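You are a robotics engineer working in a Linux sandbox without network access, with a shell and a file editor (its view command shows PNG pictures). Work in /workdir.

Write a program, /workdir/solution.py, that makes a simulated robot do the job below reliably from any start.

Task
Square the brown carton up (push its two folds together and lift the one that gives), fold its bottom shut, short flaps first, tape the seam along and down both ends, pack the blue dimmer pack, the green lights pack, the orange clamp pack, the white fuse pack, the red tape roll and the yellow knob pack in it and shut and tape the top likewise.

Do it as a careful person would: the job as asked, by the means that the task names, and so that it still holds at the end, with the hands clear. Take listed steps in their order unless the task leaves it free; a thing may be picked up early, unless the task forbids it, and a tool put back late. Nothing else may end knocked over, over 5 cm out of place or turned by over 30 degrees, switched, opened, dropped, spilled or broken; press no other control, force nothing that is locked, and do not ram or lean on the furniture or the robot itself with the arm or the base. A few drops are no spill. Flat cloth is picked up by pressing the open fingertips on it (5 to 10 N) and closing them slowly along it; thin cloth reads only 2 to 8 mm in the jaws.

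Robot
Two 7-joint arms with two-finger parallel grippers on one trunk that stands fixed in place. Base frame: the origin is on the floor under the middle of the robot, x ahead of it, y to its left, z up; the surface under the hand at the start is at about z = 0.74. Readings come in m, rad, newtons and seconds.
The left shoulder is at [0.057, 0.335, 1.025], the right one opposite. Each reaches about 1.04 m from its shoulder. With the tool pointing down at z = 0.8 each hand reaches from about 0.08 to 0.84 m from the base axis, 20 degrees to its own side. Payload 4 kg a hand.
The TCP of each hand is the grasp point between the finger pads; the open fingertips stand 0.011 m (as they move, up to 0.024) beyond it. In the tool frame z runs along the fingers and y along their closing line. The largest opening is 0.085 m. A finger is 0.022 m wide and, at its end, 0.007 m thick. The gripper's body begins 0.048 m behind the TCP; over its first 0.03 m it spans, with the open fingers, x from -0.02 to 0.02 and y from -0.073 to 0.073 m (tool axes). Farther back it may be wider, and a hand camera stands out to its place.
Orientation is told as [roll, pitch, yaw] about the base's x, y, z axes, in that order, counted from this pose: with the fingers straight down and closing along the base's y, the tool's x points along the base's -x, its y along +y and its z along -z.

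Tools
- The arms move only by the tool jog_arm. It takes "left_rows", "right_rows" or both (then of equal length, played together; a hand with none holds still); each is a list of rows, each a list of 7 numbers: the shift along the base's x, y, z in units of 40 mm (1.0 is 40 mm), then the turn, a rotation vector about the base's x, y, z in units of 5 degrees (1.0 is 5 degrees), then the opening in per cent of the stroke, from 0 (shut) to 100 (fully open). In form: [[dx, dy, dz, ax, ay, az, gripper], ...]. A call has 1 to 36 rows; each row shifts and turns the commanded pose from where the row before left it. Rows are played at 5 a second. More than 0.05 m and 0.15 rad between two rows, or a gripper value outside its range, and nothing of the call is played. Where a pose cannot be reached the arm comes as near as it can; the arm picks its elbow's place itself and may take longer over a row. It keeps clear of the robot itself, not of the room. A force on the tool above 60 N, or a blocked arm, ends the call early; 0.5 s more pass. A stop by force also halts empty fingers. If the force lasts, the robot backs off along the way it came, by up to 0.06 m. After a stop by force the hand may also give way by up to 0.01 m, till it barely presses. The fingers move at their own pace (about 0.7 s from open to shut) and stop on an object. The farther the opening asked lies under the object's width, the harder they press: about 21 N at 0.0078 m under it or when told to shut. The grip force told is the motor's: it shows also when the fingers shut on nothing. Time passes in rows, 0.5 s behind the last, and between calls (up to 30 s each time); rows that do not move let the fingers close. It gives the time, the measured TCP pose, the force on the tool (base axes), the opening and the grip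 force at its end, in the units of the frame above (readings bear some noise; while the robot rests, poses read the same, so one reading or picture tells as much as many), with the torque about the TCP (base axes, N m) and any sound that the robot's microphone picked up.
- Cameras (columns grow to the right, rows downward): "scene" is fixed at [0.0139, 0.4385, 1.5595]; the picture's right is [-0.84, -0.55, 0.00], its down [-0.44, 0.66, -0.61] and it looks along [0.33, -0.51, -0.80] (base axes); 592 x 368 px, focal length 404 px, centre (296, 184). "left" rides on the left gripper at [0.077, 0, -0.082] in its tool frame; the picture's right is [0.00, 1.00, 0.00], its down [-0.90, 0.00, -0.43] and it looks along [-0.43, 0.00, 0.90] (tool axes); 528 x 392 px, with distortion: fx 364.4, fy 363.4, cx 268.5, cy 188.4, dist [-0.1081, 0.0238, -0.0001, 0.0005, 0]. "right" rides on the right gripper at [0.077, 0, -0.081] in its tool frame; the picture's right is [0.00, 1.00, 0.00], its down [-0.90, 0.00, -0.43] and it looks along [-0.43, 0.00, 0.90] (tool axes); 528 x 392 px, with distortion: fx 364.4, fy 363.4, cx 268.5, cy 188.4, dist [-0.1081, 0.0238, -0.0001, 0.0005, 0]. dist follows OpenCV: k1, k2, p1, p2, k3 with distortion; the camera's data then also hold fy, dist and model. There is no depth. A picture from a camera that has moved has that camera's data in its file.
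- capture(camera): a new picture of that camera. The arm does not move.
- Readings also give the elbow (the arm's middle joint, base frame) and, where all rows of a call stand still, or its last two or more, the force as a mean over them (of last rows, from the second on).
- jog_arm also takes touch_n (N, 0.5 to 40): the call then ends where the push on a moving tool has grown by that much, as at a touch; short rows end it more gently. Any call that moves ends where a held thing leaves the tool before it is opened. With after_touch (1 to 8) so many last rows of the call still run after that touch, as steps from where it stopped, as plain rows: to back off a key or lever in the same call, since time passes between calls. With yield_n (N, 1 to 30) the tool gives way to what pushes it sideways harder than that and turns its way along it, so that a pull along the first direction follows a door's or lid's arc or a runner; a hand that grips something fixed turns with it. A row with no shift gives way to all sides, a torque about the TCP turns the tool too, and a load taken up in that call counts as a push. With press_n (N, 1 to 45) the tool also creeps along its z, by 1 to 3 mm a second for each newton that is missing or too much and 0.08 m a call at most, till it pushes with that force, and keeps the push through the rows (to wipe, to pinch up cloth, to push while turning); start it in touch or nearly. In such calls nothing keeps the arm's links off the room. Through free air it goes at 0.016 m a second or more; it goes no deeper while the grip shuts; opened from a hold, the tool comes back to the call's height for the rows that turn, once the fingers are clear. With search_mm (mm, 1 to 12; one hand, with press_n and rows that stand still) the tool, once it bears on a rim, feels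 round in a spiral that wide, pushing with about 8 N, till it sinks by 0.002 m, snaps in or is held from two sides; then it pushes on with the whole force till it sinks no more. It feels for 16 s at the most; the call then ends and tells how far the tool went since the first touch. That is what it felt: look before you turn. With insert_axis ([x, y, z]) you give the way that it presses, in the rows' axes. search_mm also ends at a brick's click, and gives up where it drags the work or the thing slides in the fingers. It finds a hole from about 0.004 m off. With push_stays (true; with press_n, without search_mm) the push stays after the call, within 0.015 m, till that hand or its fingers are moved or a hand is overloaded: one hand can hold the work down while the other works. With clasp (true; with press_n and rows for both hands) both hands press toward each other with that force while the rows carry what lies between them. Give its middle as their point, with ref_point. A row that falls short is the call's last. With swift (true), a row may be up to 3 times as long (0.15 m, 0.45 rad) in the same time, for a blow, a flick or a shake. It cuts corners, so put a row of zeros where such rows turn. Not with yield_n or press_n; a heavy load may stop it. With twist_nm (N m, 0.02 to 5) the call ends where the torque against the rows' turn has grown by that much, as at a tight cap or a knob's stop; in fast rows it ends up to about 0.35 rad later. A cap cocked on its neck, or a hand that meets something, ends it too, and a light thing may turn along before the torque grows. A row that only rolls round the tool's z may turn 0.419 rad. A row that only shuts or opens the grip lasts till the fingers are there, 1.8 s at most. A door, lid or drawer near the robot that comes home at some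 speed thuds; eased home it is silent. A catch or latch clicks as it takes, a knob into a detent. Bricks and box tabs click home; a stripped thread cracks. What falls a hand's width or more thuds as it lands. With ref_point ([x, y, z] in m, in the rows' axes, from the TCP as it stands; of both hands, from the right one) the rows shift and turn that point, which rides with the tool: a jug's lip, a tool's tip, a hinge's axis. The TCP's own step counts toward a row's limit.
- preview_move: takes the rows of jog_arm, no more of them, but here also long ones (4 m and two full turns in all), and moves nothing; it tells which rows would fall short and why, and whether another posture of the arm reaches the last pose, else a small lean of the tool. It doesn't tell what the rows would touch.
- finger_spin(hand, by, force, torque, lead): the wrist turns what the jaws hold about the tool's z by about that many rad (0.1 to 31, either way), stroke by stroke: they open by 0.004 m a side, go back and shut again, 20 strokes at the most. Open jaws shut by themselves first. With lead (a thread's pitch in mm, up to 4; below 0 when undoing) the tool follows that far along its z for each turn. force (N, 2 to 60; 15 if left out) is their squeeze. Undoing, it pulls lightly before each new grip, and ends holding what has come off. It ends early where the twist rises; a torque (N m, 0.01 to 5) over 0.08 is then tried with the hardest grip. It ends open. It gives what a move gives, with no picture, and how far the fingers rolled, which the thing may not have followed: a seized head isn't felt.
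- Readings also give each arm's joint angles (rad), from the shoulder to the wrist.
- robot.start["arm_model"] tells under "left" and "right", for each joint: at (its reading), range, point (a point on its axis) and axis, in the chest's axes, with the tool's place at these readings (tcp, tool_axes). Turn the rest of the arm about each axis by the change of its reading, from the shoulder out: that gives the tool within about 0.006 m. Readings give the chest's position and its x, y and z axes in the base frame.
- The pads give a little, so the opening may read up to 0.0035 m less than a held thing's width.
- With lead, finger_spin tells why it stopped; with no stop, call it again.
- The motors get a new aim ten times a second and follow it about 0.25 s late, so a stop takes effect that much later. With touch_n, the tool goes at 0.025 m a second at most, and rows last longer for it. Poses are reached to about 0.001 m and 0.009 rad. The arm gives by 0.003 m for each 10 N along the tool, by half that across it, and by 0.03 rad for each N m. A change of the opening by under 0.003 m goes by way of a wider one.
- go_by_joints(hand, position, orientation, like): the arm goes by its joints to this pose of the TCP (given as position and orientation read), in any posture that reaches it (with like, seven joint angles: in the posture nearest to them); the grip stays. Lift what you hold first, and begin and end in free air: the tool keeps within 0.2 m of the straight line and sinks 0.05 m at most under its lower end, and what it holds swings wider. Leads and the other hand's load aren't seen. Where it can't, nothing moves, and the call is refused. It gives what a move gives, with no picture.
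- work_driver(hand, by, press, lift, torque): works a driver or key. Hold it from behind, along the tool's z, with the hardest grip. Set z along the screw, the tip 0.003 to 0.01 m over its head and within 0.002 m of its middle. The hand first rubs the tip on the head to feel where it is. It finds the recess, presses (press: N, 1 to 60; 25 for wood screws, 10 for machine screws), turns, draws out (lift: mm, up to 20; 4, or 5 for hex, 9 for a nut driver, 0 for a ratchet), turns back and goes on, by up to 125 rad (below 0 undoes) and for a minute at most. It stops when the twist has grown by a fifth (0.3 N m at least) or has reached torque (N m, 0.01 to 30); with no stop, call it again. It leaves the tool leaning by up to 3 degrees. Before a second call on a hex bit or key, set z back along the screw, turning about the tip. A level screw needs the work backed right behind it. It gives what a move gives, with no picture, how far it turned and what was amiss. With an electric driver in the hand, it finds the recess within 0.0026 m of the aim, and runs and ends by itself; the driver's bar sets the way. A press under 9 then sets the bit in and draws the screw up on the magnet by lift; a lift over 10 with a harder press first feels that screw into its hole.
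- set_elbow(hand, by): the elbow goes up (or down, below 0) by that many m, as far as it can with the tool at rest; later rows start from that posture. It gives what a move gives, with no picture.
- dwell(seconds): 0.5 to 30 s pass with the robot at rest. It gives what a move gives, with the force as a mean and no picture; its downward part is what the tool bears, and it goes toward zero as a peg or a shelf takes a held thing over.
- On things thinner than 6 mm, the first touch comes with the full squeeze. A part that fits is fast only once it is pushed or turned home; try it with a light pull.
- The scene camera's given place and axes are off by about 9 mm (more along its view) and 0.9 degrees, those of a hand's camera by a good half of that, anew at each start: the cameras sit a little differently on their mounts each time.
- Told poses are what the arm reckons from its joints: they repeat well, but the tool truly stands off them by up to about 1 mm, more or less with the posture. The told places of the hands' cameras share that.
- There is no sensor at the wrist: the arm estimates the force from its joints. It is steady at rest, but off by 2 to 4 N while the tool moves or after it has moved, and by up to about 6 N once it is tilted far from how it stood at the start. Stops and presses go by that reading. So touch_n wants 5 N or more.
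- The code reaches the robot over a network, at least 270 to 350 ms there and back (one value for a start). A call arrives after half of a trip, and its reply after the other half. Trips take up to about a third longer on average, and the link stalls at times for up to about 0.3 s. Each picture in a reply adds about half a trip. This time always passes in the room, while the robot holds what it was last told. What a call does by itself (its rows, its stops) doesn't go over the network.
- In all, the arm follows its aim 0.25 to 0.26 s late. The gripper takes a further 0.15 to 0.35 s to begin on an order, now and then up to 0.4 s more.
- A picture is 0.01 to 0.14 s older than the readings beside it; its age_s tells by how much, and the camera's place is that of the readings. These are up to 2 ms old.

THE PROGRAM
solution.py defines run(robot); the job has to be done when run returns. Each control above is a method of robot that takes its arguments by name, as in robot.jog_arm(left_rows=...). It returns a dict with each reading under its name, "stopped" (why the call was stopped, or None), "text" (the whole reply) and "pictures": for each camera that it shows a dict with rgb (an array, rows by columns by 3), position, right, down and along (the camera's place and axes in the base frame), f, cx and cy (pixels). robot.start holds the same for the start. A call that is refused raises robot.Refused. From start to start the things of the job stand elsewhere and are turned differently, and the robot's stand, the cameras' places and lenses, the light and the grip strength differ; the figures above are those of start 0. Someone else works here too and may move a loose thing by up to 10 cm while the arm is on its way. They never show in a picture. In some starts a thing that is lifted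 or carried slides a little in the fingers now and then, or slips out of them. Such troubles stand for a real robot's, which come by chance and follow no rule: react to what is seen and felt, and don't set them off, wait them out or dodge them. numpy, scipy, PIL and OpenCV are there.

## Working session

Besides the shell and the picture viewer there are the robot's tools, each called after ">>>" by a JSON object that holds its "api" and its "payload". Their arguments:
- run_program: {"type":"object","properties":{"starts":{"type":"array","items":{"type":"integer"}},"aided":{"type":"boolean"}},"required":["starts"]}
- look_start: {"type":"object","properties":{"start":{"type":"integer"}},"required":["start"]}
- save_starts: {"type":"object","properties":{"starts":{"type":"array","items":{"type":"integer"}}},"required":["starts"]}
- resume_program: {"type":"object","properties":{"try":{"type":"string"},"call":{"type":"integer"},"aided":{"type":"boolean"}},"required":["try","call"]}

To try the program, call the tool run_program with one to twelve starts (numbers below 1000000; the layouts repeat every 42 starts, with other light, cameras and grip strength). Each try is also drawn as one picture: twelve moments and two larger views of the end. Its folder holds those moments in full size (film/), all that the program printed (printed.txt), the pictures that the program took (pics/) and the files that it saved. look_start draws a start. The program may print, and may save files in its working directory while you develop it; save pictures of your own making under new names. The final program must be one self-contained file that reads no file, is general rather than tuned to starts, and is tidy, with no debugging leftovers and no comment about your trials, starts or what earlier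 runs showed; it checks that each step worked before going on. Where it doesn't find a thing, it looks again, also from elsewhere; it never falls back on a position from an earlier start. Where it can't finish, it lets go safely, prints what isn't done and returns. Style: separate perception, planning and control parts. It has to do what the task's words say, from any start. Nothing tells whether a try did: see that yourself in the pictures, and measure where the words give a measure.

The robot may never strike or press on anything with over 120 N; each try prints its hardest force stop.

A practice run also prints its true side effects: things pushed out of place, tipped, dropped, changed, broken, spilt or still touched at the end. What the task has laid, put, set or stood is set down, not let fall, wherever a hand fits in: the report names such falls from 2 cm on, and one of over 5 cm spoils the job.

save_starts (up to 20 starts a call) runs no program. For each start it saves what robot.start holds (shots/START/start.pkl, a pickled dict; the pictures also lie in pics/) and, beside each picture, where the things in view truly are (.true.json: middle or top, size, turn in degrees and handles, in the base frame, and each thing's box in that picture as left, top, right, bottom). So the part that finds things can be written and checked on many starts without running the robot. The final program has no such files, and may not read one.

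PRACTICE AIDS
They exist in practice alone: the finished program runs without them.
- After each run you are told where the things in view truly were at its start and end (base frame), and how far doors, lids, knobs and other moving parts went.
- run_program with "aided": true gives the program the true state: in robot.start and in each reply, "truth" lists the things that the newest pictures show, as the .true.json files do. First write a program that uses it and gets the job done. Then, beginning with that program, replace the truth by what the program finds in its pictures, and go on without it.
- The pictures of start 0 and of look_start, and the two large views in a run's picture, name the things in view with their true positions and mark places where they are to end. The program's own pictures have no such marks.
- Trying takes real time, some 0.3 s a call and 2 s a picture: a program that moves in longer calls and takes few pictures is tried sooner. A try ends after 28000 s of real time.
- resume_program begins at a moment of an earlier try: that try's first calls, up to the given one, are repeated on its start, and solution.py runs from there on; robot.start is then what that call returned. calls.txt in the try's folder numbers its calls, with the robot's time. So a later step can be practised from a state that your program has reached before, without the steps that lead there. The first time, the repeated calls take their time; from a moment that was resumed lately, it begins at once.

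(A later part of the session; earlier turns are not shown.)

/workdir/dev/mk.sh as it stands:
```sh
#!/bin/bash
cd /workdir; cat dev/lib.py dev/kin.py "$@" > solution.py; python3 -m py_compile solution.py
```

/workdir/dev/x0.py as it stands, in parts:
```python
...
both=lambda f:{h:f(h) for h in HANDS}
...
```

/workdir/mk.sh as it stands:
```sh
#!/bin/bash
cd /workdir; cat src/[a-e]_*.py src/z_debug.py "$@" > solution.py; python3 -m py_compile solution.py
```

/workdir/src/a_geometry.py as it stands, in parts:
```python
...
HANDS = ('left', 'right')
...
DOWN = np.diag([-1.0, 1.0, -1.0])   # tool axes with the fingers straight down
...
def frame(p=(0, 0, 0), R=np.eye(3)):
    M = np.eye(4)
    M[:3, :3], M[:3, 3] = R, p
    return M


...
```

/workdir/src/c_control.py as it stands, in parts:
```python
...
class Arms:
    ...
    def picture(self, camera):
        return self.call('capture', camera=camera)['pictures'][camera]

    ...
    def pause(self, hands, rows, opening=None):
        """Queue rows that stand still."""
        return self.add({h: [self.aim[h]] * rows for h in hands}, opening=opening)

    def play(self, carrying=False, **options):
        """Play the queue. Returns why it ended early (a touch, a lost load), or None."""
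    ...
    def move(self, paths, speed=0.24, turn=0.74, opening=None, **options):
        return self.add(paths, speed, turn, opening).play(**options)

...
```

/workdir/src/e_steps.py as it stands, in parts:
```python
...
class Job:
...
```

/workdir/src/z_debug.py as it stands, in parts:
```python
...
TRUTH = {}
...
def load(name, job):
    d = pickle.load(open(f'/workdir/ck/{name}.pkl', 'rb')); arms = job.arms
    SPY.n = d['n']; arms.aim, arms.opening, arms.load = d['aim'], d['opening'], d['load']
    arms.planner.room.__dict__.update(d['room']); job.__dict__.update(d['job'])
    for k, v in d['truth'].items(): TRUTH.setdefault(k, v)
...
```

View /workdir/runs/031_start19/film.png

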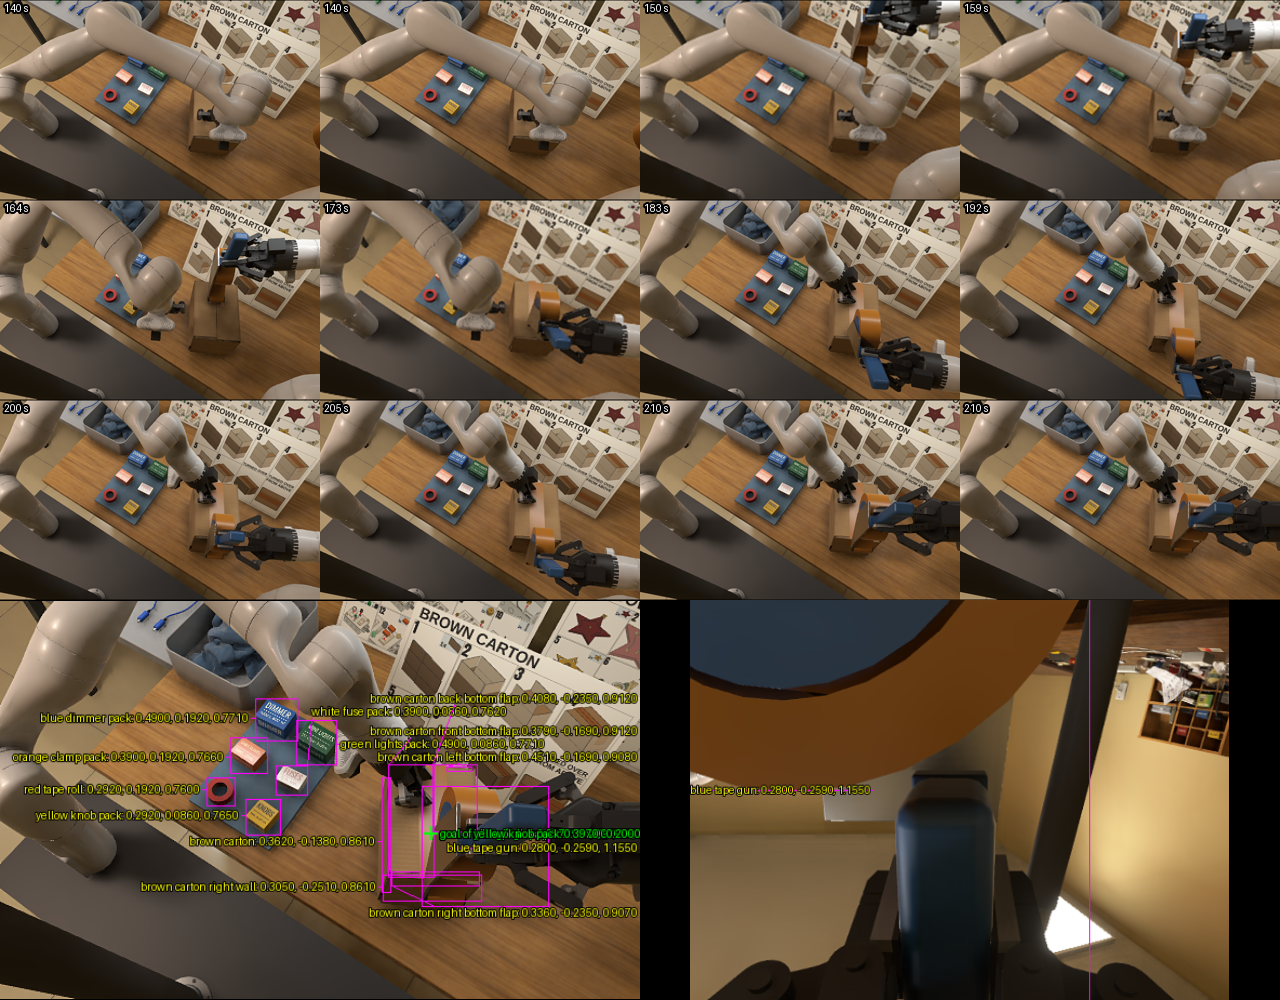

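```bash
cd /workdir; cat runs/031_start19/printed.txt | cut -c1-300 | head -40; python3 - <<'E'
import json
d=json.load(open('shots/19/pics/000_scene.true.json'))
print(d.keys())
for t in d['things']: print(t)
for c in ('left','right'):
    d=json.load(open(f'shots/19/pics/000_{c}.true.json'))
    print(c,[t['name'] for t in d['things']])
E
```

```text
dict_keys(['time_s', 'things'])
{'name': 'brown carton', 'centre': [0.37, -0.125, 0.742], 'size': [0.2, 0.101, 0.004], 'yaw': -90.0, 'tilt': 0, 'foot_top_z': [0.74, 0.743]}
{'name': 'blue dimmer pack', 'centre': [0.49, 0.192, 0.771], 'size': [0.072, 0.05, 0.04], 'yaw': -88.0, 'tilt': 0, 'foot_top_z': [0.751, 0.791], 'box': [236, 90, 275, 129]}
{'name': 'brown carton inside', 'top': [0.325, -0.125, 0.813], 'size': [0.188, 0.128], 'yaw': -90.0}
{'name': 'green lights pack', 'centre': [0.49, 0.086, 0.771], 'size': [0.076, 0.052, 0.04], 'yaw': -92.0, 'tilt': 0, 'foot_top_z': [0.751, 0.791], 'box': [274, 110, 315, 151]}
{'name': 'orange clamp pack', 'centre': [0.39, 0.192, 0.766], 'size': [0.06, 0.042, 0.03], 'yaw': -93.0, 'tilt': 0, 'foot_top_z': [0.751, 0.781], 'box': [213, 126, 247, 159]}
{'name': 'white fuse pack', 'centre': [0.39, 0.086, 0.762], 'size': [0.054, 0.036, 0.022], 'yaw': -86.0, 'tilt': 0, 'foot_top_z': [0.751, 0.773], 'box': [255, 152, 284, 179]}
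{'name': 'red tape roll', 'centre': [0.292, 0.192, 0.76], 'size': [0.054, 0.054, 0.019], 'yaw': -90.0, 'tilt': 0, 'foot_top_z': [0.751, 0.77], 'box': [191, 163, 217, 189]}
{'name': 'yellow knob pack', 'centre': [0.292, 0.086, 0.765], 'size': [0.046, 0.046, 0.028], 'yaw': -94.0, 'tilt': 0, 'foot_top_z': [0.751, 0.779], 'box': [227, 183, 259, 216]}
{'name': 'carton leaflet', 'centre': [0.66, -0.195, 0.873], 'size': [0.42, 0.193, 0.265], 'yaw': -90.0, 'tilt': 0, 'foot_top_z': [0.74, 1.005], 'box': [337, 0, 579, 219]}
{'name': 'brown carton back top flap', 'centre': [0.456, -0.265, 0.751], 'handles': [[0.484, -0.265, 0.751]], 'moves': 'turns', 'axis': [0.0, 1.0, 0.0], 'pivot': [0.421, -0.265, 0.751], 'now': 0.0, 'shut_open': [90.0, 0.0], 'box': [378, 189, 478, 262]}
{'name': 'brown carton back wall', 'centre': [0.37, -0.265, 0.751], 'moves': 'turns', 'axis': [-1.0, 0.0, 0.0], 'pivot': [0.37, -0.365, 0.749], 'now': 178.0, 'shut_open': [90.0, 0.0], 'box': [352, 213, 465, 307]}
{'name': 'brown carton front top flap', 'centre': [0.456, -0.125, 0.742], 'handles': [[0.484, -0.125, 0.742]], 'moves': 'turns', 'axis': [0.0, -1.0, 0.0], 'pivot': [0.421, -0.125, 0.742], 'now': 0.0, 'shut_open': [90.0, 0.0], 'box': [337, 160, 392, 214]}
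{'name': 'brown carton left top flap', 'centre': [0.452, -0.095, 0.748], 'handles': [[0.48, -0.095, 0.748]], 'moves': 'turns', 'axis': [0.0, 1.0, -0.03], 'pivot': [0.417, -0.095, 0.748], 'now': 0.0, 'shut_open': [90.0, 0.0], 'box': [320, 160, 390, 214]}
{'name': 'brown carton left wall', 'centre': [0.37, -0.095, 0.748], 'moves': 'turns', 'axis': [-1.0, 0.0, 0.0], 'pivot': [0.37, -0.165, 0.749], 'now': 2.0, 'shut_open': [90.0, 0.0], 'box': [295, 184, 375, 251]}
{'name': 'goods board', 'centre': [0.39, 0.14, 0.745], 'size': [0.2, 0.29, 0.011], 'yaw': -90.0, 'tilt': 0, 'foot_top_z': [0.74, 0.751], 'box': [175, 105, 322, 231]}
{'name': 'brown carton back bottom flap', 'centre': [0.284, -0.265, 0.751], 'handles': [[0.256, -0.297, 0.751]], 'moves': 'turns', 'axis': [0.0, -1.0, 0.0], 'pivot': [0.319, -0.265, 0.751], 'now': 0.0, 'shut_open': [90.0, 0.0], 'box': [336, 254, 441, 338]}
left ['brown carton', 'blue dimmer pack', 'brown carton inside', 'green lights pack', 'orange clamp pack', 'white fuse pack', 'red tape roll', 'yellow knob pack', 'carton leaflet', 'brown carton back top flap', 'brown carton back wall', 'brown carton front top flap', 'brown carton left top flap', 'brown carton left wall', 'goods board', 'brown carton back bottom flap']
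right ['brown carton', 'blue dimmer pack', 'brown carton inside', 'green lights pack', 'orange clamp pack', 'white fuse pack', 'red tape roll', 'yellow knob pack', 'carton leaflet', 'brown carton back top flap', 'brown carton back wall', 'brown carton front top flap', 'brown carton left top flap', 'brown carton left wall', 'goods board', 'brown carton back bottom flap']
```

```bash
cd /workdir; cut -c1-200 runs/033_start19/out.txt; ls runs/026_start19/pics | head -40; python3 - <<'E'
import pickle
d=pickle.load(open('shots/19/start.pkl','rb'))
print(d.keys()); print(d['text'][:1500])
E
cat dev/gun.py; ls tmp | head -80
```

```text
[60 142s] held roller [ -38.1 -405.8  104.6] F [-0.3  1.3 -6.1] M [-0.22  0.29 -0.05] FL [ 0.1 -1.5 12.9] w22.1 [0.361, -0.136, 0.861] -152.0 90
[60 142s]   plan 0.1s cost 2.6 [('r', '1.6', 0, 0, [-0.4, 0.9, -0.8, 1.0, -0.7, 1.8, -1.3])]
[63 153s] free roller [130.7   0.6 -55.7] F [-0.9  0.6 -3.7] M [-0.24  0.22  0.13] FL [ 1.1 -0.3 13.3] w22.1 [0.361, -0.137, 0.861] -152.0 90
--- 86 -0.008
[65 155s] press roller [112.3  -0.4 -60.5] F [ 1.4 -0.5 -3. ] M [-0.23 -0.31 -0.01] FL [ 0.5 -0.1 13.9] w22.1 [0.361, -0.137, 0.861] -152.0 90
[66 157s] up roller [111.5  -0.9 -12.6] F [ 0.6  0.5 -5.1] M [-0.11 -0.34 -0.19] FL [ 0.6 -0.1 13.9] w22.1 [0.361, -0.137, 0.861] -152.0 90
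--- 86 -0.012
[69 162s] press roller [110.6  -0.6 -60.2] F [ 3.8  0.7 -4.1] M [-0.12 -0.63  0.12] FL [ 0.8 -1.3 13. ] w22.1 [0.361, -0.137, 0.861] -152.0 90
  [70] TEXT ['heard: rip']
[70 164s] up roller [109.8  -2.  -13. ] F [ 1.2  1.8 -6.8] M [ 0.06 -0.59 -0.38] FL [ 0.1 -1.5 12.9] w22.1 [0.361, -0.137, 0.861] -152.0 90
  [71] TEXT ['heard: snap']
[72 171s]   plan 0.0s cost 0.6 [('l', '0.3', 0, 1, None)]
[74 176s]   plan 0.3s cost 1.1 [('l', '1.1', 1, 0, [-1.6, -0.5, -2.6, 1.6, -0.4, 0.7, 1.8])]
035_right.json
035_right.png
041_scene.json
041_scene.png
046_scene.json
046_scene.png
051_scene.json
051_scene.png
064_scene.json
064_scene.png
066_scene.json
066_scene.png
068_right.json
068_right.png
072_right.json
072_right.png
079_scene.json
079_scene.png
dict_keys(['stopped', 'text', 't', 'left_position', 'left_orientation', 'left_ft_force', 'left_wrist_torque', 'left_width', 'left_grasp_force', 'left_joint angles', 'left_elbow', 'right_position', 'right_orientation', 'right_ft_force', 'right_wrist_torque', 'right_width', 'right_grasp_force', 'right_joint angles', 'right_elbow', 'chest position', 'chest axes', 'pictures', 'arm_model'])
t: 0.0
left_position: [0.5204, 0.1561, 1.0357]
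left_orientation: [0.0, 0.0, 0.0]
left_ft_force: [0.0, 0.0, 0.0]
left_wrist_torque: [0.0, 0.0, 0.0]
left_width: 0.0852
left_grasp_force: 0.0
left_joint angles: [-0.051, 0.546, -0.719, 1.288, 0.354, 1.433, 2.499]
left_elbow: [0.275, 0.348, 1.386]
right_position: [0.4849, -0.2454, 1.0]
right_orientation: [0.0, 0.0, 0.0]
right_ft_force: [0.0, 0.0, 0.0]
right_wrist_torque: [0.0, 0.0, 0.0]
right_width: 0.0852
right_grasp_force: 0.1
right_joint angles: [-0.403, 0.487, -0.911, 1.576, 0.398, 1.274, 2.573]
right_elbow: [0.2338, -0.413, 1.3988]
chest position: [0.0001, 0.0, 1.0248]
chest axes: [[1.0, 0.0, 0.0], [0.0, 1.0, 0.0], [0.0, 0.0, 1.0]]
up=lambda M,z: T([0,0,z])@M
def gun_on_table(b):
    g=b.truth['blue tape gun']; return T(g['centre'],rz(g['yaw']))@T([0.1415,-0.0505,0])
def gun_in_hand(b,GT):
    """tool pose in the gun frame, from the truth"""
    G=b.pose('right')@inv(GT); g=b.truth['blue tape gun']
    c=(inv(G)@[*g['centre'],1])[:3]; h=(inv(G)@[*g['handles'][0],1])[:3]
    a=np.degrees(np.arctan2(h[2]-c[2],c[0]-h[0])); m=(c+h)/2
    D=T([m[0],0,m[2]],ry(a))@T([0.1885,0,0])
    out=inv(D)@GT
    print('   in hand: turned %.1f'%a,'tcp',out[:3,3].round(4),'tau %.1f'%np.degrees(np.arcsin(out[0,2])),'y',c[1].round(4),h[1].round(4))
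    return out
a.png
b.png
c.png
k.py
m.py
mont.py
s1.py
s2.py
s3.py
s3a.txt
s3b.txt
tab.py
tab2.py
tab3.py
w
```

```bash
cd /workdir; cat tmp/mont.py; python3 tmp/mont.py tmp/b.png 2 1.3 runs/026_start19/pics/068_right.png runs/026_start19/pics/072_right.png runs/026_start19/pics/079_scene.png runs/026_start19/pics/066_scene.png
```

```text
import sys,cv2,numpy as np
# usage: mont.py out cols scale files...
out,cols,sc=sys.argv[1],int(sys.argv[2]),float(sys.argv[3])
ims=[]
for f in sys.argv[4:]:
    im=cv2.imread(f); im=cv2.resize(im,None,fx=sc,fy=sc,interpolation=cv2.INTER_CUBIC if sc>1 else cv2.INTER_AREA)
    cv2.putText(im,f.split('/')[-1][:-4],(4,16),0,0.55,(0,255,255),1,cv2.LINE_AA); ims.append(im)
H=max(i.shape[0] for i in ims);W=max(i.shape[1] for i in ims)
ims=[cv2.copyMakeBorder(i,0,H-i.shape[0],0,W-i.shape[1],0) for i in ims]
while len(ims)%cols: ims.append(np.zeros_like(ims[0]))
cv2.imwrite(out,np.vstack([np.hstack(ims[i:i+cols]) for i in range(0,len(ims),cols)]))
```

View /workdir/tmp/b.png

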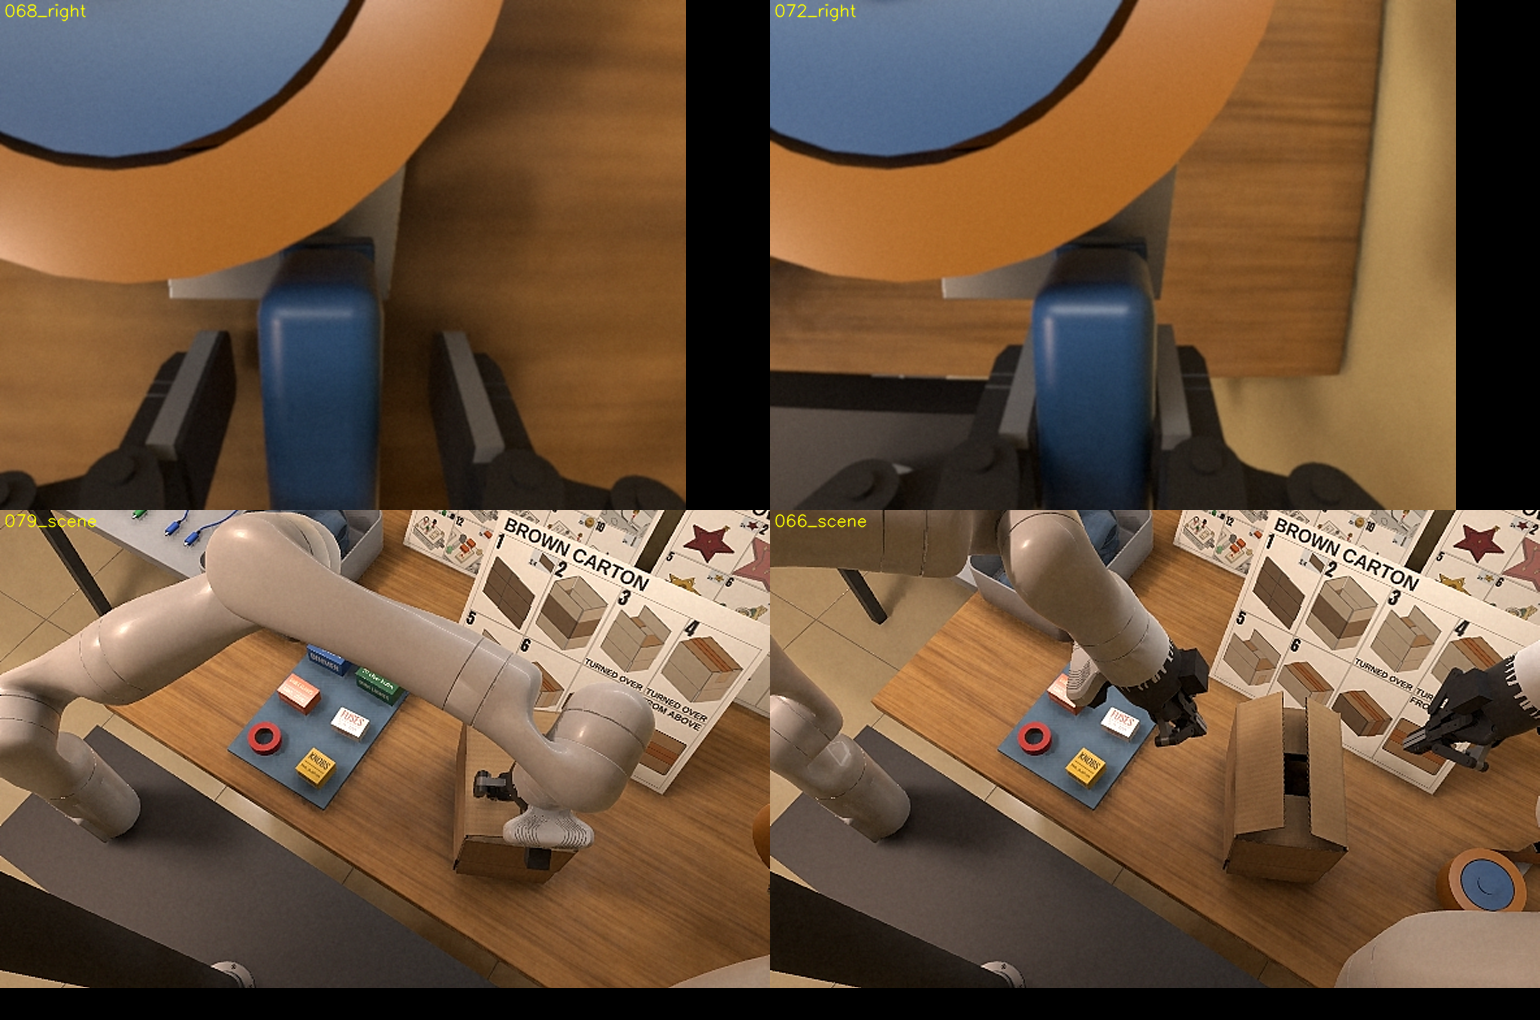

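```bash
cd /workdir; cat > dev/x7.py <<'E'
import json
def main(robot):
    job=Job(robot); arms=job.arms
    arms.move({'left':frame((0.33,0.06,1.13),DOWN),'right':frame((0.33,-0.37,1.13),DOWN)})
    for h in HANDS: arms.picture(h)
    arms.picture('scene')
    json.dump(TRUTH,open('truth.json','w'))
    arms.pause(HANDS,5,both(lambda h:0)).play()
    sys.stdout=sys.__stdout__
    print('GRIP',arms.read['left_grasp_force'],arms.read['right_grasp_force'],arms.read['t'])
    open('grip.txt','w').write('%s %s\n'%(arms.read['left_grasp_force'],arms.read['right_grasp_force']))
E
./mk.sh dev/x0.py dev/x7.py
```

```text
(no output)
```

>>> {"api": "run_program", "payload": {"starts": [1,2,3,4,5,6,7,8,9,10,12,35], "aided": true}}

```text
start 1: the program ran to its end; ended at 6 s after 5 calls; force stops 0; side effects: none; picture: runs/034_start1/film.png
truly, at the start (base frame, m): brown carton middle [0.42, -0.225, 0.742], turned -90.0 degrees; blue dimmer pack middle [0.449, -0.003, 0.771], turned -176.0 degrees; brown carton inside top [0.375, -0.225, 0.813], turned -90.0 degrees; green lights pack middle [0.343, -0.007, 0.771], turned -180.0 degrees; orange clamp pack middle [0.445, 0.097, 0.766], turned 179.0 degrees; white fuse pack middle [0.339, 0.093, 0.762], turned -174.0 degrees; red tape roll middle [0.441, 0.195, 0.76], turned -178.0 degrees; yellow knob pack middle [0.335, 0.191, 0.765], turned 178.0 degrees; brown carton front top flap middle [0.506, -0.225, 0.742], turned to 0.0 degrees (shut 90.0, open 0.0); brown carton left top flap middle [0.503, -0.195, 0.748], turned to 0.0 degrees (shut 90.0, open 0.0); brown carton left wall middle [0.42, -0.195, 0.748], turned to 2.0 degrees (shut 90.0, open 0.0); brown carton back top flap middle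 [0.506, -0.365, 0.751], turned to 0.0 degrees (shut 90.0, open 0.0); goods board middle [0.393, 0.095, 0.745], turned -178.0 degrees; brown carton back wall middle [0.42, -0.365, 0.751], turned to 178.0 degrees (shut 90.0, open 0.0); carton leaflet middle [0.71, -0.295, 0.873], turned -90.0 degrees; brown carton left bottom flap middle [0.338, -0.195, 0.748], turned to 0.0 degrees (shut 90.0, open 0.0)
truly, at the end (base frame, m): brown carton middle [0.42, -0.225, 0.742], turned -90.0 degrees; blue dimmer pack middle [0.449, -0.003, 0.771], turned -176.0 degrees; brown carton inside top [0.375, -0.225, 0.813], turned -90.0 degrees; green lights pack middle [0.343, -0.007, 0.771], turned -180.0 degrees; orange clamp pack middle [0.445, 0.097, 0.766], turned 179.0 degrees; white fuse pack middle [0.339, 0.093, 0.762], turned -174.0 degrees; red tape roll middle [0.441, 0.195, 0.76], turned -178.0 degrees; yellow knob pack middle [0.335, 0.191, 0.765], turned 178.0 degrees; brown carton back bottom flap middle [0.334, -0.365, 0.751], turned to 0.0 degrees (shut 90.0, open 0.0); brown carton back wall middle [0.42, -0.365, 0.751], turned to 178.0 degrees (shut 90.0, open 0.0); goods board middle [0.393, 0.095, 0.745], turned -178.0 degrees; brown carton front bottom flap middle [0.334, -0.225, 0.742], turned to 0.0 degrees (shut 90.0, open 0.0); brown carton back top flap middle [0.506, -0.365, 0.751], turned to 0.0 degrees (shut 90.0, open 0.0); brown carton left bottom flap middle [0.338, -0.195, 0.748], turned to 0.0 degrees (shut 90.0, open 0.0); brown carton left wall middle [0.42, -0.195, 0.748], turned to 2.0 degrees (shut 90.0, open 0.0)
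truly, parts that move: brown carton front top flap turns from 90 (shut) to 0 (open) degrees: 0 at the start, 0 to 0 on the way, 0 at the end; brown carton left top flap turns from 90 (shut) to 0 (open) degrees: 0 at the start, 0 to 0 on the way, 0 at the end; brown carton left wall turns from 90 (shut) to 0 (open) degrees: 2 at the start, 2 to 2 on the way, 2 at the end; brown carton back top flap turns from 90 (shut) to 0 (open) degrees: 0 at the start, 0 to 0 on the way, 0 at the end; brown carton back wall turns from 90 (shut) to 0 (open) degrees: 178 at the start, 178 to 178 on the way, 178 at the end; brown carton left bottom flap turns from 90 (shut) to 0 (open) degrees: 0 at the start, 0 to 0 on the way, 0 at the end; brown carton back bottom flap turns from 90 (shut) to 0 (open) degrees: 0 at the start, 0 to 0 on the way, 0 at the end; brown carton front bottom flap turns from 90 (shut) to 0 (open) degrees: 0 at the start, 0 to 0 on the way, 0 at the end
GRIP 22.5 21.9 5.9

start 2: the program ran to its end; ended at 7 s after 5 calls; force stops 0; side effects: none; picture: runs/034_start2/film.png
truly, at the start (base frame, m): brown carton middle [0.528, -0.142, 0.742], turned -86.0 degrees; blue dimmer pack middle [0.577, 0.14, 0.771], turned -87.0 degrees; brown carton inside top [0.483, -0.145, 0.813], turned -86.0 degrees; green lights pack middle [0.578, 0.034, 0.771], turned -91.0 degrees; orange clamp pack middle [0.477, 0.138, 0.766], turned -92.0 degrees; white fuse pack middle [0.478, 0.032, 0.762], turned -85.0 degrees; red tape roll middle [0.379, 0.137, 0.76], turned -89.0 degrees; yellow knob pack middle [0.38, 0.031, 0.765], turned -93.0 degrees; brown carton back wall middle [0.537, -0.281, 0.751], turned to 178.0 degrees (shut 90.0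, open 0.0); brown carton back top flap middle [0.623, -0.275, 0.751], turned to 0.0 degrees (shut 90.0, open 0.0); brown carton back bottom flap middle [0.451, -0.287, 0.751], turned to 0.0 degrees (shut 90.0, open 0.0); carton leaflet middle [0.77, -0.262, 0.873], turned -94.0 degrees; goods board middle [0.478, 0.086, 0.745], turned -89.0 degrees; brown carton front top flap middle [0.614, -0.136, 0.742], turned to 0.0 degrees (shut 90.0, open 0.0); brown carton left wall middle [0.526, -0.112, 0.748], turned to 2.0 degrees (shut 90.0, open 0.0); brown carton front bottom flap middle [0.442, -0.147, 0.742], turned to 0.0 degrees (shut 90.0, open 0.0)
truly, at the end (base frame, m): brown carton middle [0.528, -0.142, 0.742], turned -86.0 degrees; blue dimmer pack middle [0.577, 0.14, 0.771], turned -87.0 degrees; brown carton inside top [0.483, -0.145, 0.813], turned -86.0 degrees; green lights pack middle [0.578, 0.034, 0.771], turned -91.0 degrees; orange clamp pack middle [0.477, 0.138, 0.766], turned -92.0 degrees; white fuse pack middle [0.478, 0.032, 0.762], turned -85.0 degrees; red tape roll middle [0.379, 0.137, 0.76], turned -89.0 degrees; yellow knob pack middle [0.38, 0.031, 0.765], turned -93.0 degrees; brown carton back bottom flap middle [0.451, -0.287, 0.751], turned to 0.0 degrees (shut 90.0, open 0.0); goods board middle [0.478, 0.086, 0.745], turned -89.0 degrees; brown carton left bottom flap middle [0.444, -0.117, 0.748], turned to 0.0 degrees (shut 90.0, open 0.0); brown carton back wall middle [0.537, -0.281, 0.751], turned to 178.0 degrees (shut 90.0, open 0.0)
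truly, parts that move: brown carton back wall turns from 90 (shut) to 0 (open) degrees: 178 at the start, 178 to 178 on the way, 178 at the end; brown carton back top flap turns from 90 (shut) to 0 (open) degrees: 0 at the start, 0 to 0 on the way, 0 at the end; brown carton back bottom flap turns from 90 (shut) to 0 (open) degrees: 0 at the start, 0 to 0 on the way, 0 at the end; brown carton front top flap turns from 90 (shut) to 0 (open) degrees: 0 at the start, 0 to 0 on the way, 0 at the end; brown carton left wall turns from 90 (shut) to 0 (open) degrees: 2 at the start, 2 to 2 on the way, 2 at the end; brown carton front bottom flap turns from 90 (shut) to 0 (open) degrees: 0 at the start, 0 to 0 on the way, 0 at the end; brown carton left bottom flap turns from 90 (shut) to 0 (open) degrees: 0 at the start, 0 to 0 on the way, 0 at the end
GRIP 19.9 19.6 7.1

start 3: the program ran to its end; ended at 7 s after 5 calls; force stops 0; side effects: none; picture: runs/034_start3/film.png
truly, at the start (base frame, m): brown carton middle [0.474, -0.268, 0.742], turned -102.0 degrees; blue dimmer pack middle [0.664, 0.049, 0.771], turned -87.0 degrees; brown carton inside top [0.43, -0.259, 0.813], turned -102.0 degrees; green lights pack middle [0.666, -0.057, 0.771], turned -91.0 degrees; orange clamp pack middle [0.564, 0.047, 0.766], turned -92.0 degrees; white fuse pack middle [0.566, -0.059, 0.762], turned -85.0 degrees; red tape roll middle [0.466, 0.045, 0.76], turned -89.0 degrees; yellow knob pack middle [0.468, -0.061, 0.765], turned -93.0 degrees; goods board middle [0.565, -0.005, 0.745], turned -89.0 degrees; brown carton left wall middle [0.48, -0.239, 0.748], turned to 2.0 degrees (shut 90.0, open 0.0); brown carton back wall middle [0.445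, -0.405, 0.751], turned to 178.0 degrees (shut 90.0, open 0.0); brown carton left bottom flap middle [0.399, -0.222, 0.748], turned to 0.0 degrees (shut 90.0, open 0.0); brown carton front bottom flap middle [0.389, -0.251, 0.742], turned to 0.0 degrees (shut 90.0, open 0.0); brown carton back bottom flap middle [0.361, -0.388, 0.751], turned to 0.0 degrees (shut 90.0, open 0.0); grey laundry basket middle [0.73, 0.225, 0.785], turned -180.0 degrees; blue t-shirt middle [0.752, 0.234, 0.788], its own corners (two of the hem, then the upper outer ends) [[0.744, 0.328, 0.748], [0.771, 0.223, 0.746], [0.623, 0.314, 0.756], [0.812, 0.303, 0.745]], the middle of its top edge [0.72, 0.123, 0.748], 12% lying open
truly, at the end (base frame, m): brown carton middle [0.474, -0.268, 0.742], turned -102.0 degrees; blue dimmer pack middle [0.664, 0.049, 0.771], turned -87.0 degrees; brown carton inside top [0.43, -0.259, 0.813], turned -102.0 degrees; green lights pack middle [0.666, -0.057, 0.771], turned -91.0 degrees; orange clamp pack middle [0.564, 0.047, 0.766], turned -92.0 degrees; white fuse pack middle [0.566, -0.059, 0.762], turned -85.0 degrees; red tape roll middle [0.466, 0.045, 0.76], turned -89.0 degrees; yellow knob pack middle [0.468, -0.061, 0.765], turned -93.0 degrees; brown carton back bottom flap middle [0.361, -0.388, 0.751], turned to 0.0 degrees (shut 90.0, open 0.0); brown carton back wall middle [0.445, -0.405, 0.751], turned to 178.0 degrees (shut 90.0, open 0.0); brown carton front bottom flap middle [0.389, -0.251, 0.742], turned to 0.0 degrees (shut 90.0, open 0.0); brown carton left bottom flap middle [0.399, -0.222, 0.748], turned to 0.0 degrees (shut 90.0, open 0.0); brown carton left wall middle [0.48, -0.239, 0.748], turned to 2.0 degrees (shut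 90.0, open 0.0); brown carton back top flap middle [0.53, -0.423, 0.751], turned to 0.0 degrees (shut 90.0, open 0.0)
truly, parts that move: brown carton left wall turns from 90 (shut) to 0 (open) degrees: 2 at the start, 2 to 2 on the way, 2 at the end; brown carton back wall turns from 90 (shut) to 0 (open) degrees: 178 at the start, 178 to 178 on the way, 178 at the end; brown carton left bottom flap turns from 90 (shut) to 0 (open) degrees: 0 at the start, 0 to 0 on the way, 0 at the end; brown carton front bottom flap turns from 90 (shut) to 0 (open) degrees: 0 at the start, 0 to 0 on the way, 0 at the end; brown carton back bottom flap turns from 90 (shut) to 0 (open) degrees: 0 at the start, 0 to 0 on the way, 0 at the end; brown carton back top flap turns from 90 (shut) to 0 (open) degrees: 0 at the start, 0 to 0 on the way, 0 at the end
GRIP 20.9 20.9 6.8

start 4: the program ran to its end; ended at 9 s after 5 calls; force stops 0; side effects: none; picture: runs/034_start4/film.png
truly, at the start (base frame, m): brown carton middle [0.392, -0.125, 0.742], turned -72.0 degrees; blue dimmer pack middle [0.54, 0.192, 0.771], turned -88.0 degrees; brown carton inside top [0.349, -0.139, 0.813], turned -72.0 degrees; green lights pack middle [0.54, 0.086, 0.771], turned -92.0 degrees; orange clamp pack middle [0.44, 0.192, 0.766], turned -93.0 degrees; white fuse pack middle [0.44, 0.086, 0.762], turned -86.0 degrees; red tape roll middle [0.342, 0.192, 0.76], turned -90.0 degrees; yellow knob pack middle [0.342, 0.086, 0.765], turned -94.0 degrees; brown carton left wall middle [0.383, -0.097, 0.748], turned to 2.0 degrees (shut 90.0, open 0.0); brown carton left top flap middle [0.461, -0.071, 0.748], turned to 0.0 degrees (shut 90.0, open 0.0); brown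 carton back wall middle [0.434, -0.259, 0.751], turned to 178.0 degrees (shut 90.0, open 0.0); brown carton front top flap middle [0.474, -0.099, 0.742], turned to 0.0 degrees (shut 90.0, open 0.0); goods board middle [0.44, 0.14, 0.745], turned -90.0 degrees; brown carton back top flap middle [0.517, -0.232, 0.751], turned to 0.0 degrees (shut 90.0, open 0.0); brown carton left bottom flap middle [0.304, -0.122, 0.748], turned to 0.0 degrees (shut 90.0, open 0.0); brown carton front bottom flap middle [0.309, -0.152, 0.742], turned to 0.0 degrees (shut 90.0, open 0.0)
truly, at the end (base frame, m): brown carton middle [0.392, -0.125, 0.742], turned -72.0 degrees; blue dimmer pack middle [0.54, 0.192, 0.771], turned -88.0 degrees; brown carton inside top [0.349, -0.139, 0.813], turned -72.0 degrees; green lights pack middle [0.54, 0.086, 0.771], turned -92.0 degrees; orange clamp pack middle [0.44, 0.192, 0.766], turned -93.0 degrees; white fuse pack middle [0.44, 0.086, 0.762], turned -86.0 degrees; red tape roll middle [0.342, 0.192, 0.76], turned -90.0 degrees; yellow knob pack middle [0.342, 0.086, 0.765], turned -94.0 degrees; brown carton back bottom flap middle [0.352, -0.285, 0.751], turned to 0.0 degrees (shut 90.0, open 0.0); goods board middle [0.44, 0.14, 0.745], turned -90.0 degrees; brown carton back wall middle [0.434, -0.259, 0.751], turned to 178.0 degrees (shut 90.0, open 0.0); brown carton left wall middle [0.383, -0.097, 0.748], turned to 2.0 degrees (shut 90.0, open 0.0); brown carton left bottom flap middle [0.304, -0.122, 0.748], turned to 0.0 degrees (shut 90.0, open 0.0); brown carton left top flap middle [0.461, -0.071, 0.748], turned to 0.0 degrees (shut 90.0, open 0.0); blue tape gun middle [0.441, -0.555, 0.769], turned 5.0 degrees; brown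 carton front bottom flap middle [0.309, -0.152, 0.742], turned to 0.0 degrees (shut 90.0, open 0.0)
truly, parts that move: brown carton left wall turns from 90 (shut) to 0 (open) degrees: 2 at the start, 2 to 2 on the way, 2 at the end; brown carton left top flap turns from 90 (shut) to 0 (open) degrees: 0 at the start, 0 to 0 on the way, 0 at the end; brown carton back wall turns from 90 (shut) to 0 (open) degrees: 178 at the start, 178 to 178 on the way, 178 at the end; brown carton front top flap turns from 90 (shut) to 0 (open) degrees: 0 at the start, 0 to 0 on the way, 0 at the end; brown carton back top flap turns from 90 (shut) to 0 (open) degrees: 0 at the start, 0 to 0 on the way, 0 at the end; brown carton left bottom flap turns from 90 (shut) to 0 (open) degrees: 0 at the start, 0 to 0 on the way, 0 at the end; brown carton front bottom flap turns from 90 (shut) to 0 (open) degrees: 0 at the start, 0 to 0 on the way, 0 at the end; brown carton back bottom flap turns from 90 (shut) to 0 (open) degrees: 0 at the start, 0 to 0 on the way, 0 at the end
GRIP 33.9 25.1 9.1

start 5: the program ran to its end; ended at 7 s after 5 calls; force stops 0; side effects: none; picture: runs/034_start5/film.png
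truly, at the start (base frame, m): brown carton middle [0.35, -0.188, 0.742], turned -97.0 degrees; blue dimmer pack middle [0.49, 0.142, 0.771], turned -88.0 degrees; brown carton inside top [0.306, -0.182, 0.813], turned -97.0 degrees; green lights pack middle [0.49, 0.036, 0.771], turned -92.0 degrees; orange clamp pack middle [0.39, 0.142, 0.766], turned -93.0 degrees; white fuse pack middle [0.39, 0.036, 0.762], turned -86.0 degrees; red tape roll middle [0.292, 0.142, 0.76], turned -90.0 degrees; yellow knob pack middle [0.292, 0.036, 0.765], turned -94.0 degrees; carton leaflet middle [0.669, -0.265, 0.873], turned -93.0 degrees; brown carton back top flap middle [0.418, -0.338, 0.751], turned to 0.0 degrees (shut 90.0, open 0.0); brown carton front top flap middle [0.436, -0.199, 0.742], turned to 0.0 degrees (shut 90.0, open 0.0); brown carton back wall middle [0.332, -0.327, 0.751], turned to 178.0 degrees (shut 90.0, open 0.0); brown carton left top flap middle [0.436, -0.169, 0.748], turned to 0.0 degrees (shut 90.0, open 0.0); blue tape gun middle [0.414, -0.593, 0.769], turned -1.0 degrees; goods board middle [0.39, 0.09, 0.745], turned -90.0 degrees; blue t-shirt middle [0.652, 0.333, 0.788], its own corners (two of the hem, then the upper outer ends) [[0.644, 0.428, 0.748], [0.671, 0.323, 0.746], [0.523, 0.414, 0.756], [0.712, 0.403, 0.745]], the middle of its top edge [0.62, 0.223, 0.748], 12% lying open
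truly, at the end (base frame, m): brown carton middle [0.35, -0.188, 0.742], turned -97.0 degrees; blue dimmer pack middle [0.49, 0.142, 0.771], turned -88.0 degrees; brown carton inside top [0.306, -0.182, 0.813], turned -97.0 degrees; green lights pack middle [0.49, 0.036, 0.771], turned -92.0 degrees; orange clamp pack middle [0.39, 0.142, 0.766], turned -93.0 degrees; white fuse pack middle [0.39, 0.036, 0.762], turned -86.0 degrees; red tape roll middle [0.292, 0.142, 0.76], turned -90.0 degrees; yellow knob pack middle [0.292, 0.036, 0.765], turned -94.0 degrees; brown carton back wall middle [0.332, -0.327, 0.751], turned to 178.0 degrees (shut 90.0, open 0.0); goods board middle [0.39, 0.09, 0.745], turned -90.0 degrees; brown carton back top flap middle [0.418, -0.338, 0.751], turned to 0.0 degrees (shut 90.0, open 0.0); brown carton back bottom flap middle [0.247, -0.316, 0.751], turned to 0.0 degrees (shut 90.0, open 0.0); brown carton left wall middle [0.354, -0.158, 0.748], turned to 2.0 degrees (shut 90.0, open 0.0); brown carton front top flap middle [0.436, -0.199, 0.742], turned to 0.0 degrees (shut 90.0, open 0.0); blue tape gun middle [0.414, -0.593, 0.769], turned -1.0 degrees; brown carton front bottom flap middle [0.264, -0.177, 0.742], turned to 0.0 degrees (shut 90.0, open 0.0)
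truly, parts that move: brown carton back top flap turns from 90 (shut) to 0 (open) degrees: 0 at the start, 0 to 0 on the way, 0 at the end; brown carton front top flap turns from 90 (shut) to 0 (open) degrees: 0 at the start, 0 to 0 on the way, 0 at the end; brown carton back wall turns from 90 (shut) to 0 (open) degrees: 178 at the start, 178 to 178 on the way, 178 at the end; brown carton left top flap turns from 90 (shut) to 0 (open) degrees: 0 at the start, 0 to 0 on the way, 0 at the end; brown carton back bottom flap turns from 90 (shut) to 0 (open) degrees: 0 at the start, 0 to 0 on the way, 0 at the end; brown carton left wall turns from 90 (shut) to 0 (open) degrees: 2 at the start, 2 to 2 on the way, 2 at the end; brown carton front bottom flap turns from 90 (shut) to 0 (open) degrees: 0 at the start, 0 to 0 on the way, 0 at the end
GRIP 31.7 31.7 6.7

start 6: the program ran to its end; ended at 8 s after 5 calls; force stops 0; side effects: none; picture: runs/034_start6/film.png
truly, at the start (base frame, m): brown carton middle [0.462, -0.147, 0.742], turned -104.0 degrees; blue dimmer pack middle [0.59, 0.192, 0.771], turned -88.0 degrees; brown carton inside top [0.419, -0.136, 0.813], turned -104.0 degrees; green lights pack middle [0.59, 0.086, 0.771], turned -92.0 degrees; orange clamp pack middle [0.49, 0.192, 0.766], turned -93.0 degrees; white fuse pack middle [0.49, 0.086, 0.762], turned -86.0 degrees; red tape roll middle [0.392, 0.192, 0.76], turned -90.0 degrees; yellow knob pack middle [0.392, 0.086, 0.765], turned -94.0 degrees; brown carton left top flap middle [0.55, -0.137, 0.748], turned to 0.0 degrees (shut 90.0, open 0.0); brown carton front top flap middle [0.546, -0.167, 0.742], turned to 0.0 degrees (shut 90.0, open 0.0); brown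 carton back top flap middle [0.513, -0.303, 0.751], turned to 0.0 degrees (shut 90.0, open 0.0); brown carton left wall middle [0.47, -0.118, 0.748], turned to 2.0 degrees (shut 90.0, open 0.0); brown carton back wall middle [0.429, -0.283, 0.751], turned to 178.0 degrees (shut 90.0, open 0.0); brown carton left bottom flap middle [0.389, -0.098, 0.748], turned to 0.0 degrees (shut 90.0, open 0.0); brown carton front bottom flap middle [0.378, -0.127, 0.742], turned to 0.0 degrees (shut 90.0, open 0.0); carton leaflet middle [0.758, -0.208, 0.873], turned -85.0 degrees
truly, at the end (base frame, m): brown carton middle [0.462, -0.147, 0.742], turned -104.0 degrees; blue dimmer pack middle [0.59, 0.192, 0.771], turned -88.0 degrees; brown carton inside top [0.419, -0.136, 0.813], turned -104.0 degrees; green lights pack middle [0.59, 0.086, 0.771], turned -92.0 degrees; orange clamp pack middle [0.49, 0.192, 0.766], turned -93.0 degrees; white fuse pack middle [0.49, 0.086, 0.762], turned -86.0 degrees; red tape roll middle [0.392, 0.192, 0.76], turned -90.0 degrees; yellow knob pack middle [0.392, 0.086, 0.765], turned -94.0 degrees; brown carton back bottom flap middle [0.345, -0.263, 0.751], turned to 0.0 degrees (shut 90.0, open 0.0); brown carton back wall middle [0.429, -0.283, 0.751], turned to 178.0 degrees (shut 90.0, open 0.0); brown carton left bottom flap middle [0.389, -0.098, 0.748], turned to 0.0 degrees (shut 90.0, open 0.0); goods board middle [0.49, 0.14, 0.745], turned -90.0 degrees; brown carton back top flap middle [0.513, -0.303, 0.751], turned to 0.0 degrees (shut 90.0, open 0.0); brown carton front bottom flap middle [0.378, -0.127, 0.742], turned to 0.0 degrees (shut 90.0, open 0.0); blue tape gun middle [0.507, -0.521, 0.769], turned 5.0 degrees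; brown carton left wall middle [0.47, -0.118, 0.748], turned to 2.0 degrees (shut 90.0, open 0.0)
truly, parts that move: brown carton left top flap turns from 90 (shut) to 0 (open) degrees: 0 at the start, 0 to 0 on the way, 0 at the end; brown carton front top flap turns from 90 (shut) to 0 (open) degrees: 0 at the start, 0 to 0 on the way, 0 at the end; brown carton back top flap turns from 90 (shut) to 0 (open) degrees: 0 at the start, 0 to 0 on the way, 0 at the end; brown carton left wall turns from 90 (shut) to 0 (open) degrees: 2 at the start, 2 to 2 on the way, 2 at the end; brown carton back wall turns from 90 (shut) to 0 (open) degrees: 178 at the start, 178 to 178 on the way, 178 at the end; brown carton left bottom flap turns from 90 (shut) to 0 (open) degrees: 0 at the start, 0 to 0 on the way, 0 at the end; brown carton front bottom flap turns from 90 (shut) to 0 (open) degrees: 0 at the start, 0 to 0 on the way, 0 at the end; brown carton back bottom flap turns from 90 (shut) to 0 (open) degrees: 0 at the start, 0 to 0 on the way, 0 at the end
GRIP 18.8 18.9 7.3

start 7: the program ran to its end; ended at 8 s after 5 calls; force stops 0; side effects: none; picture: runs/034_start7/film.png
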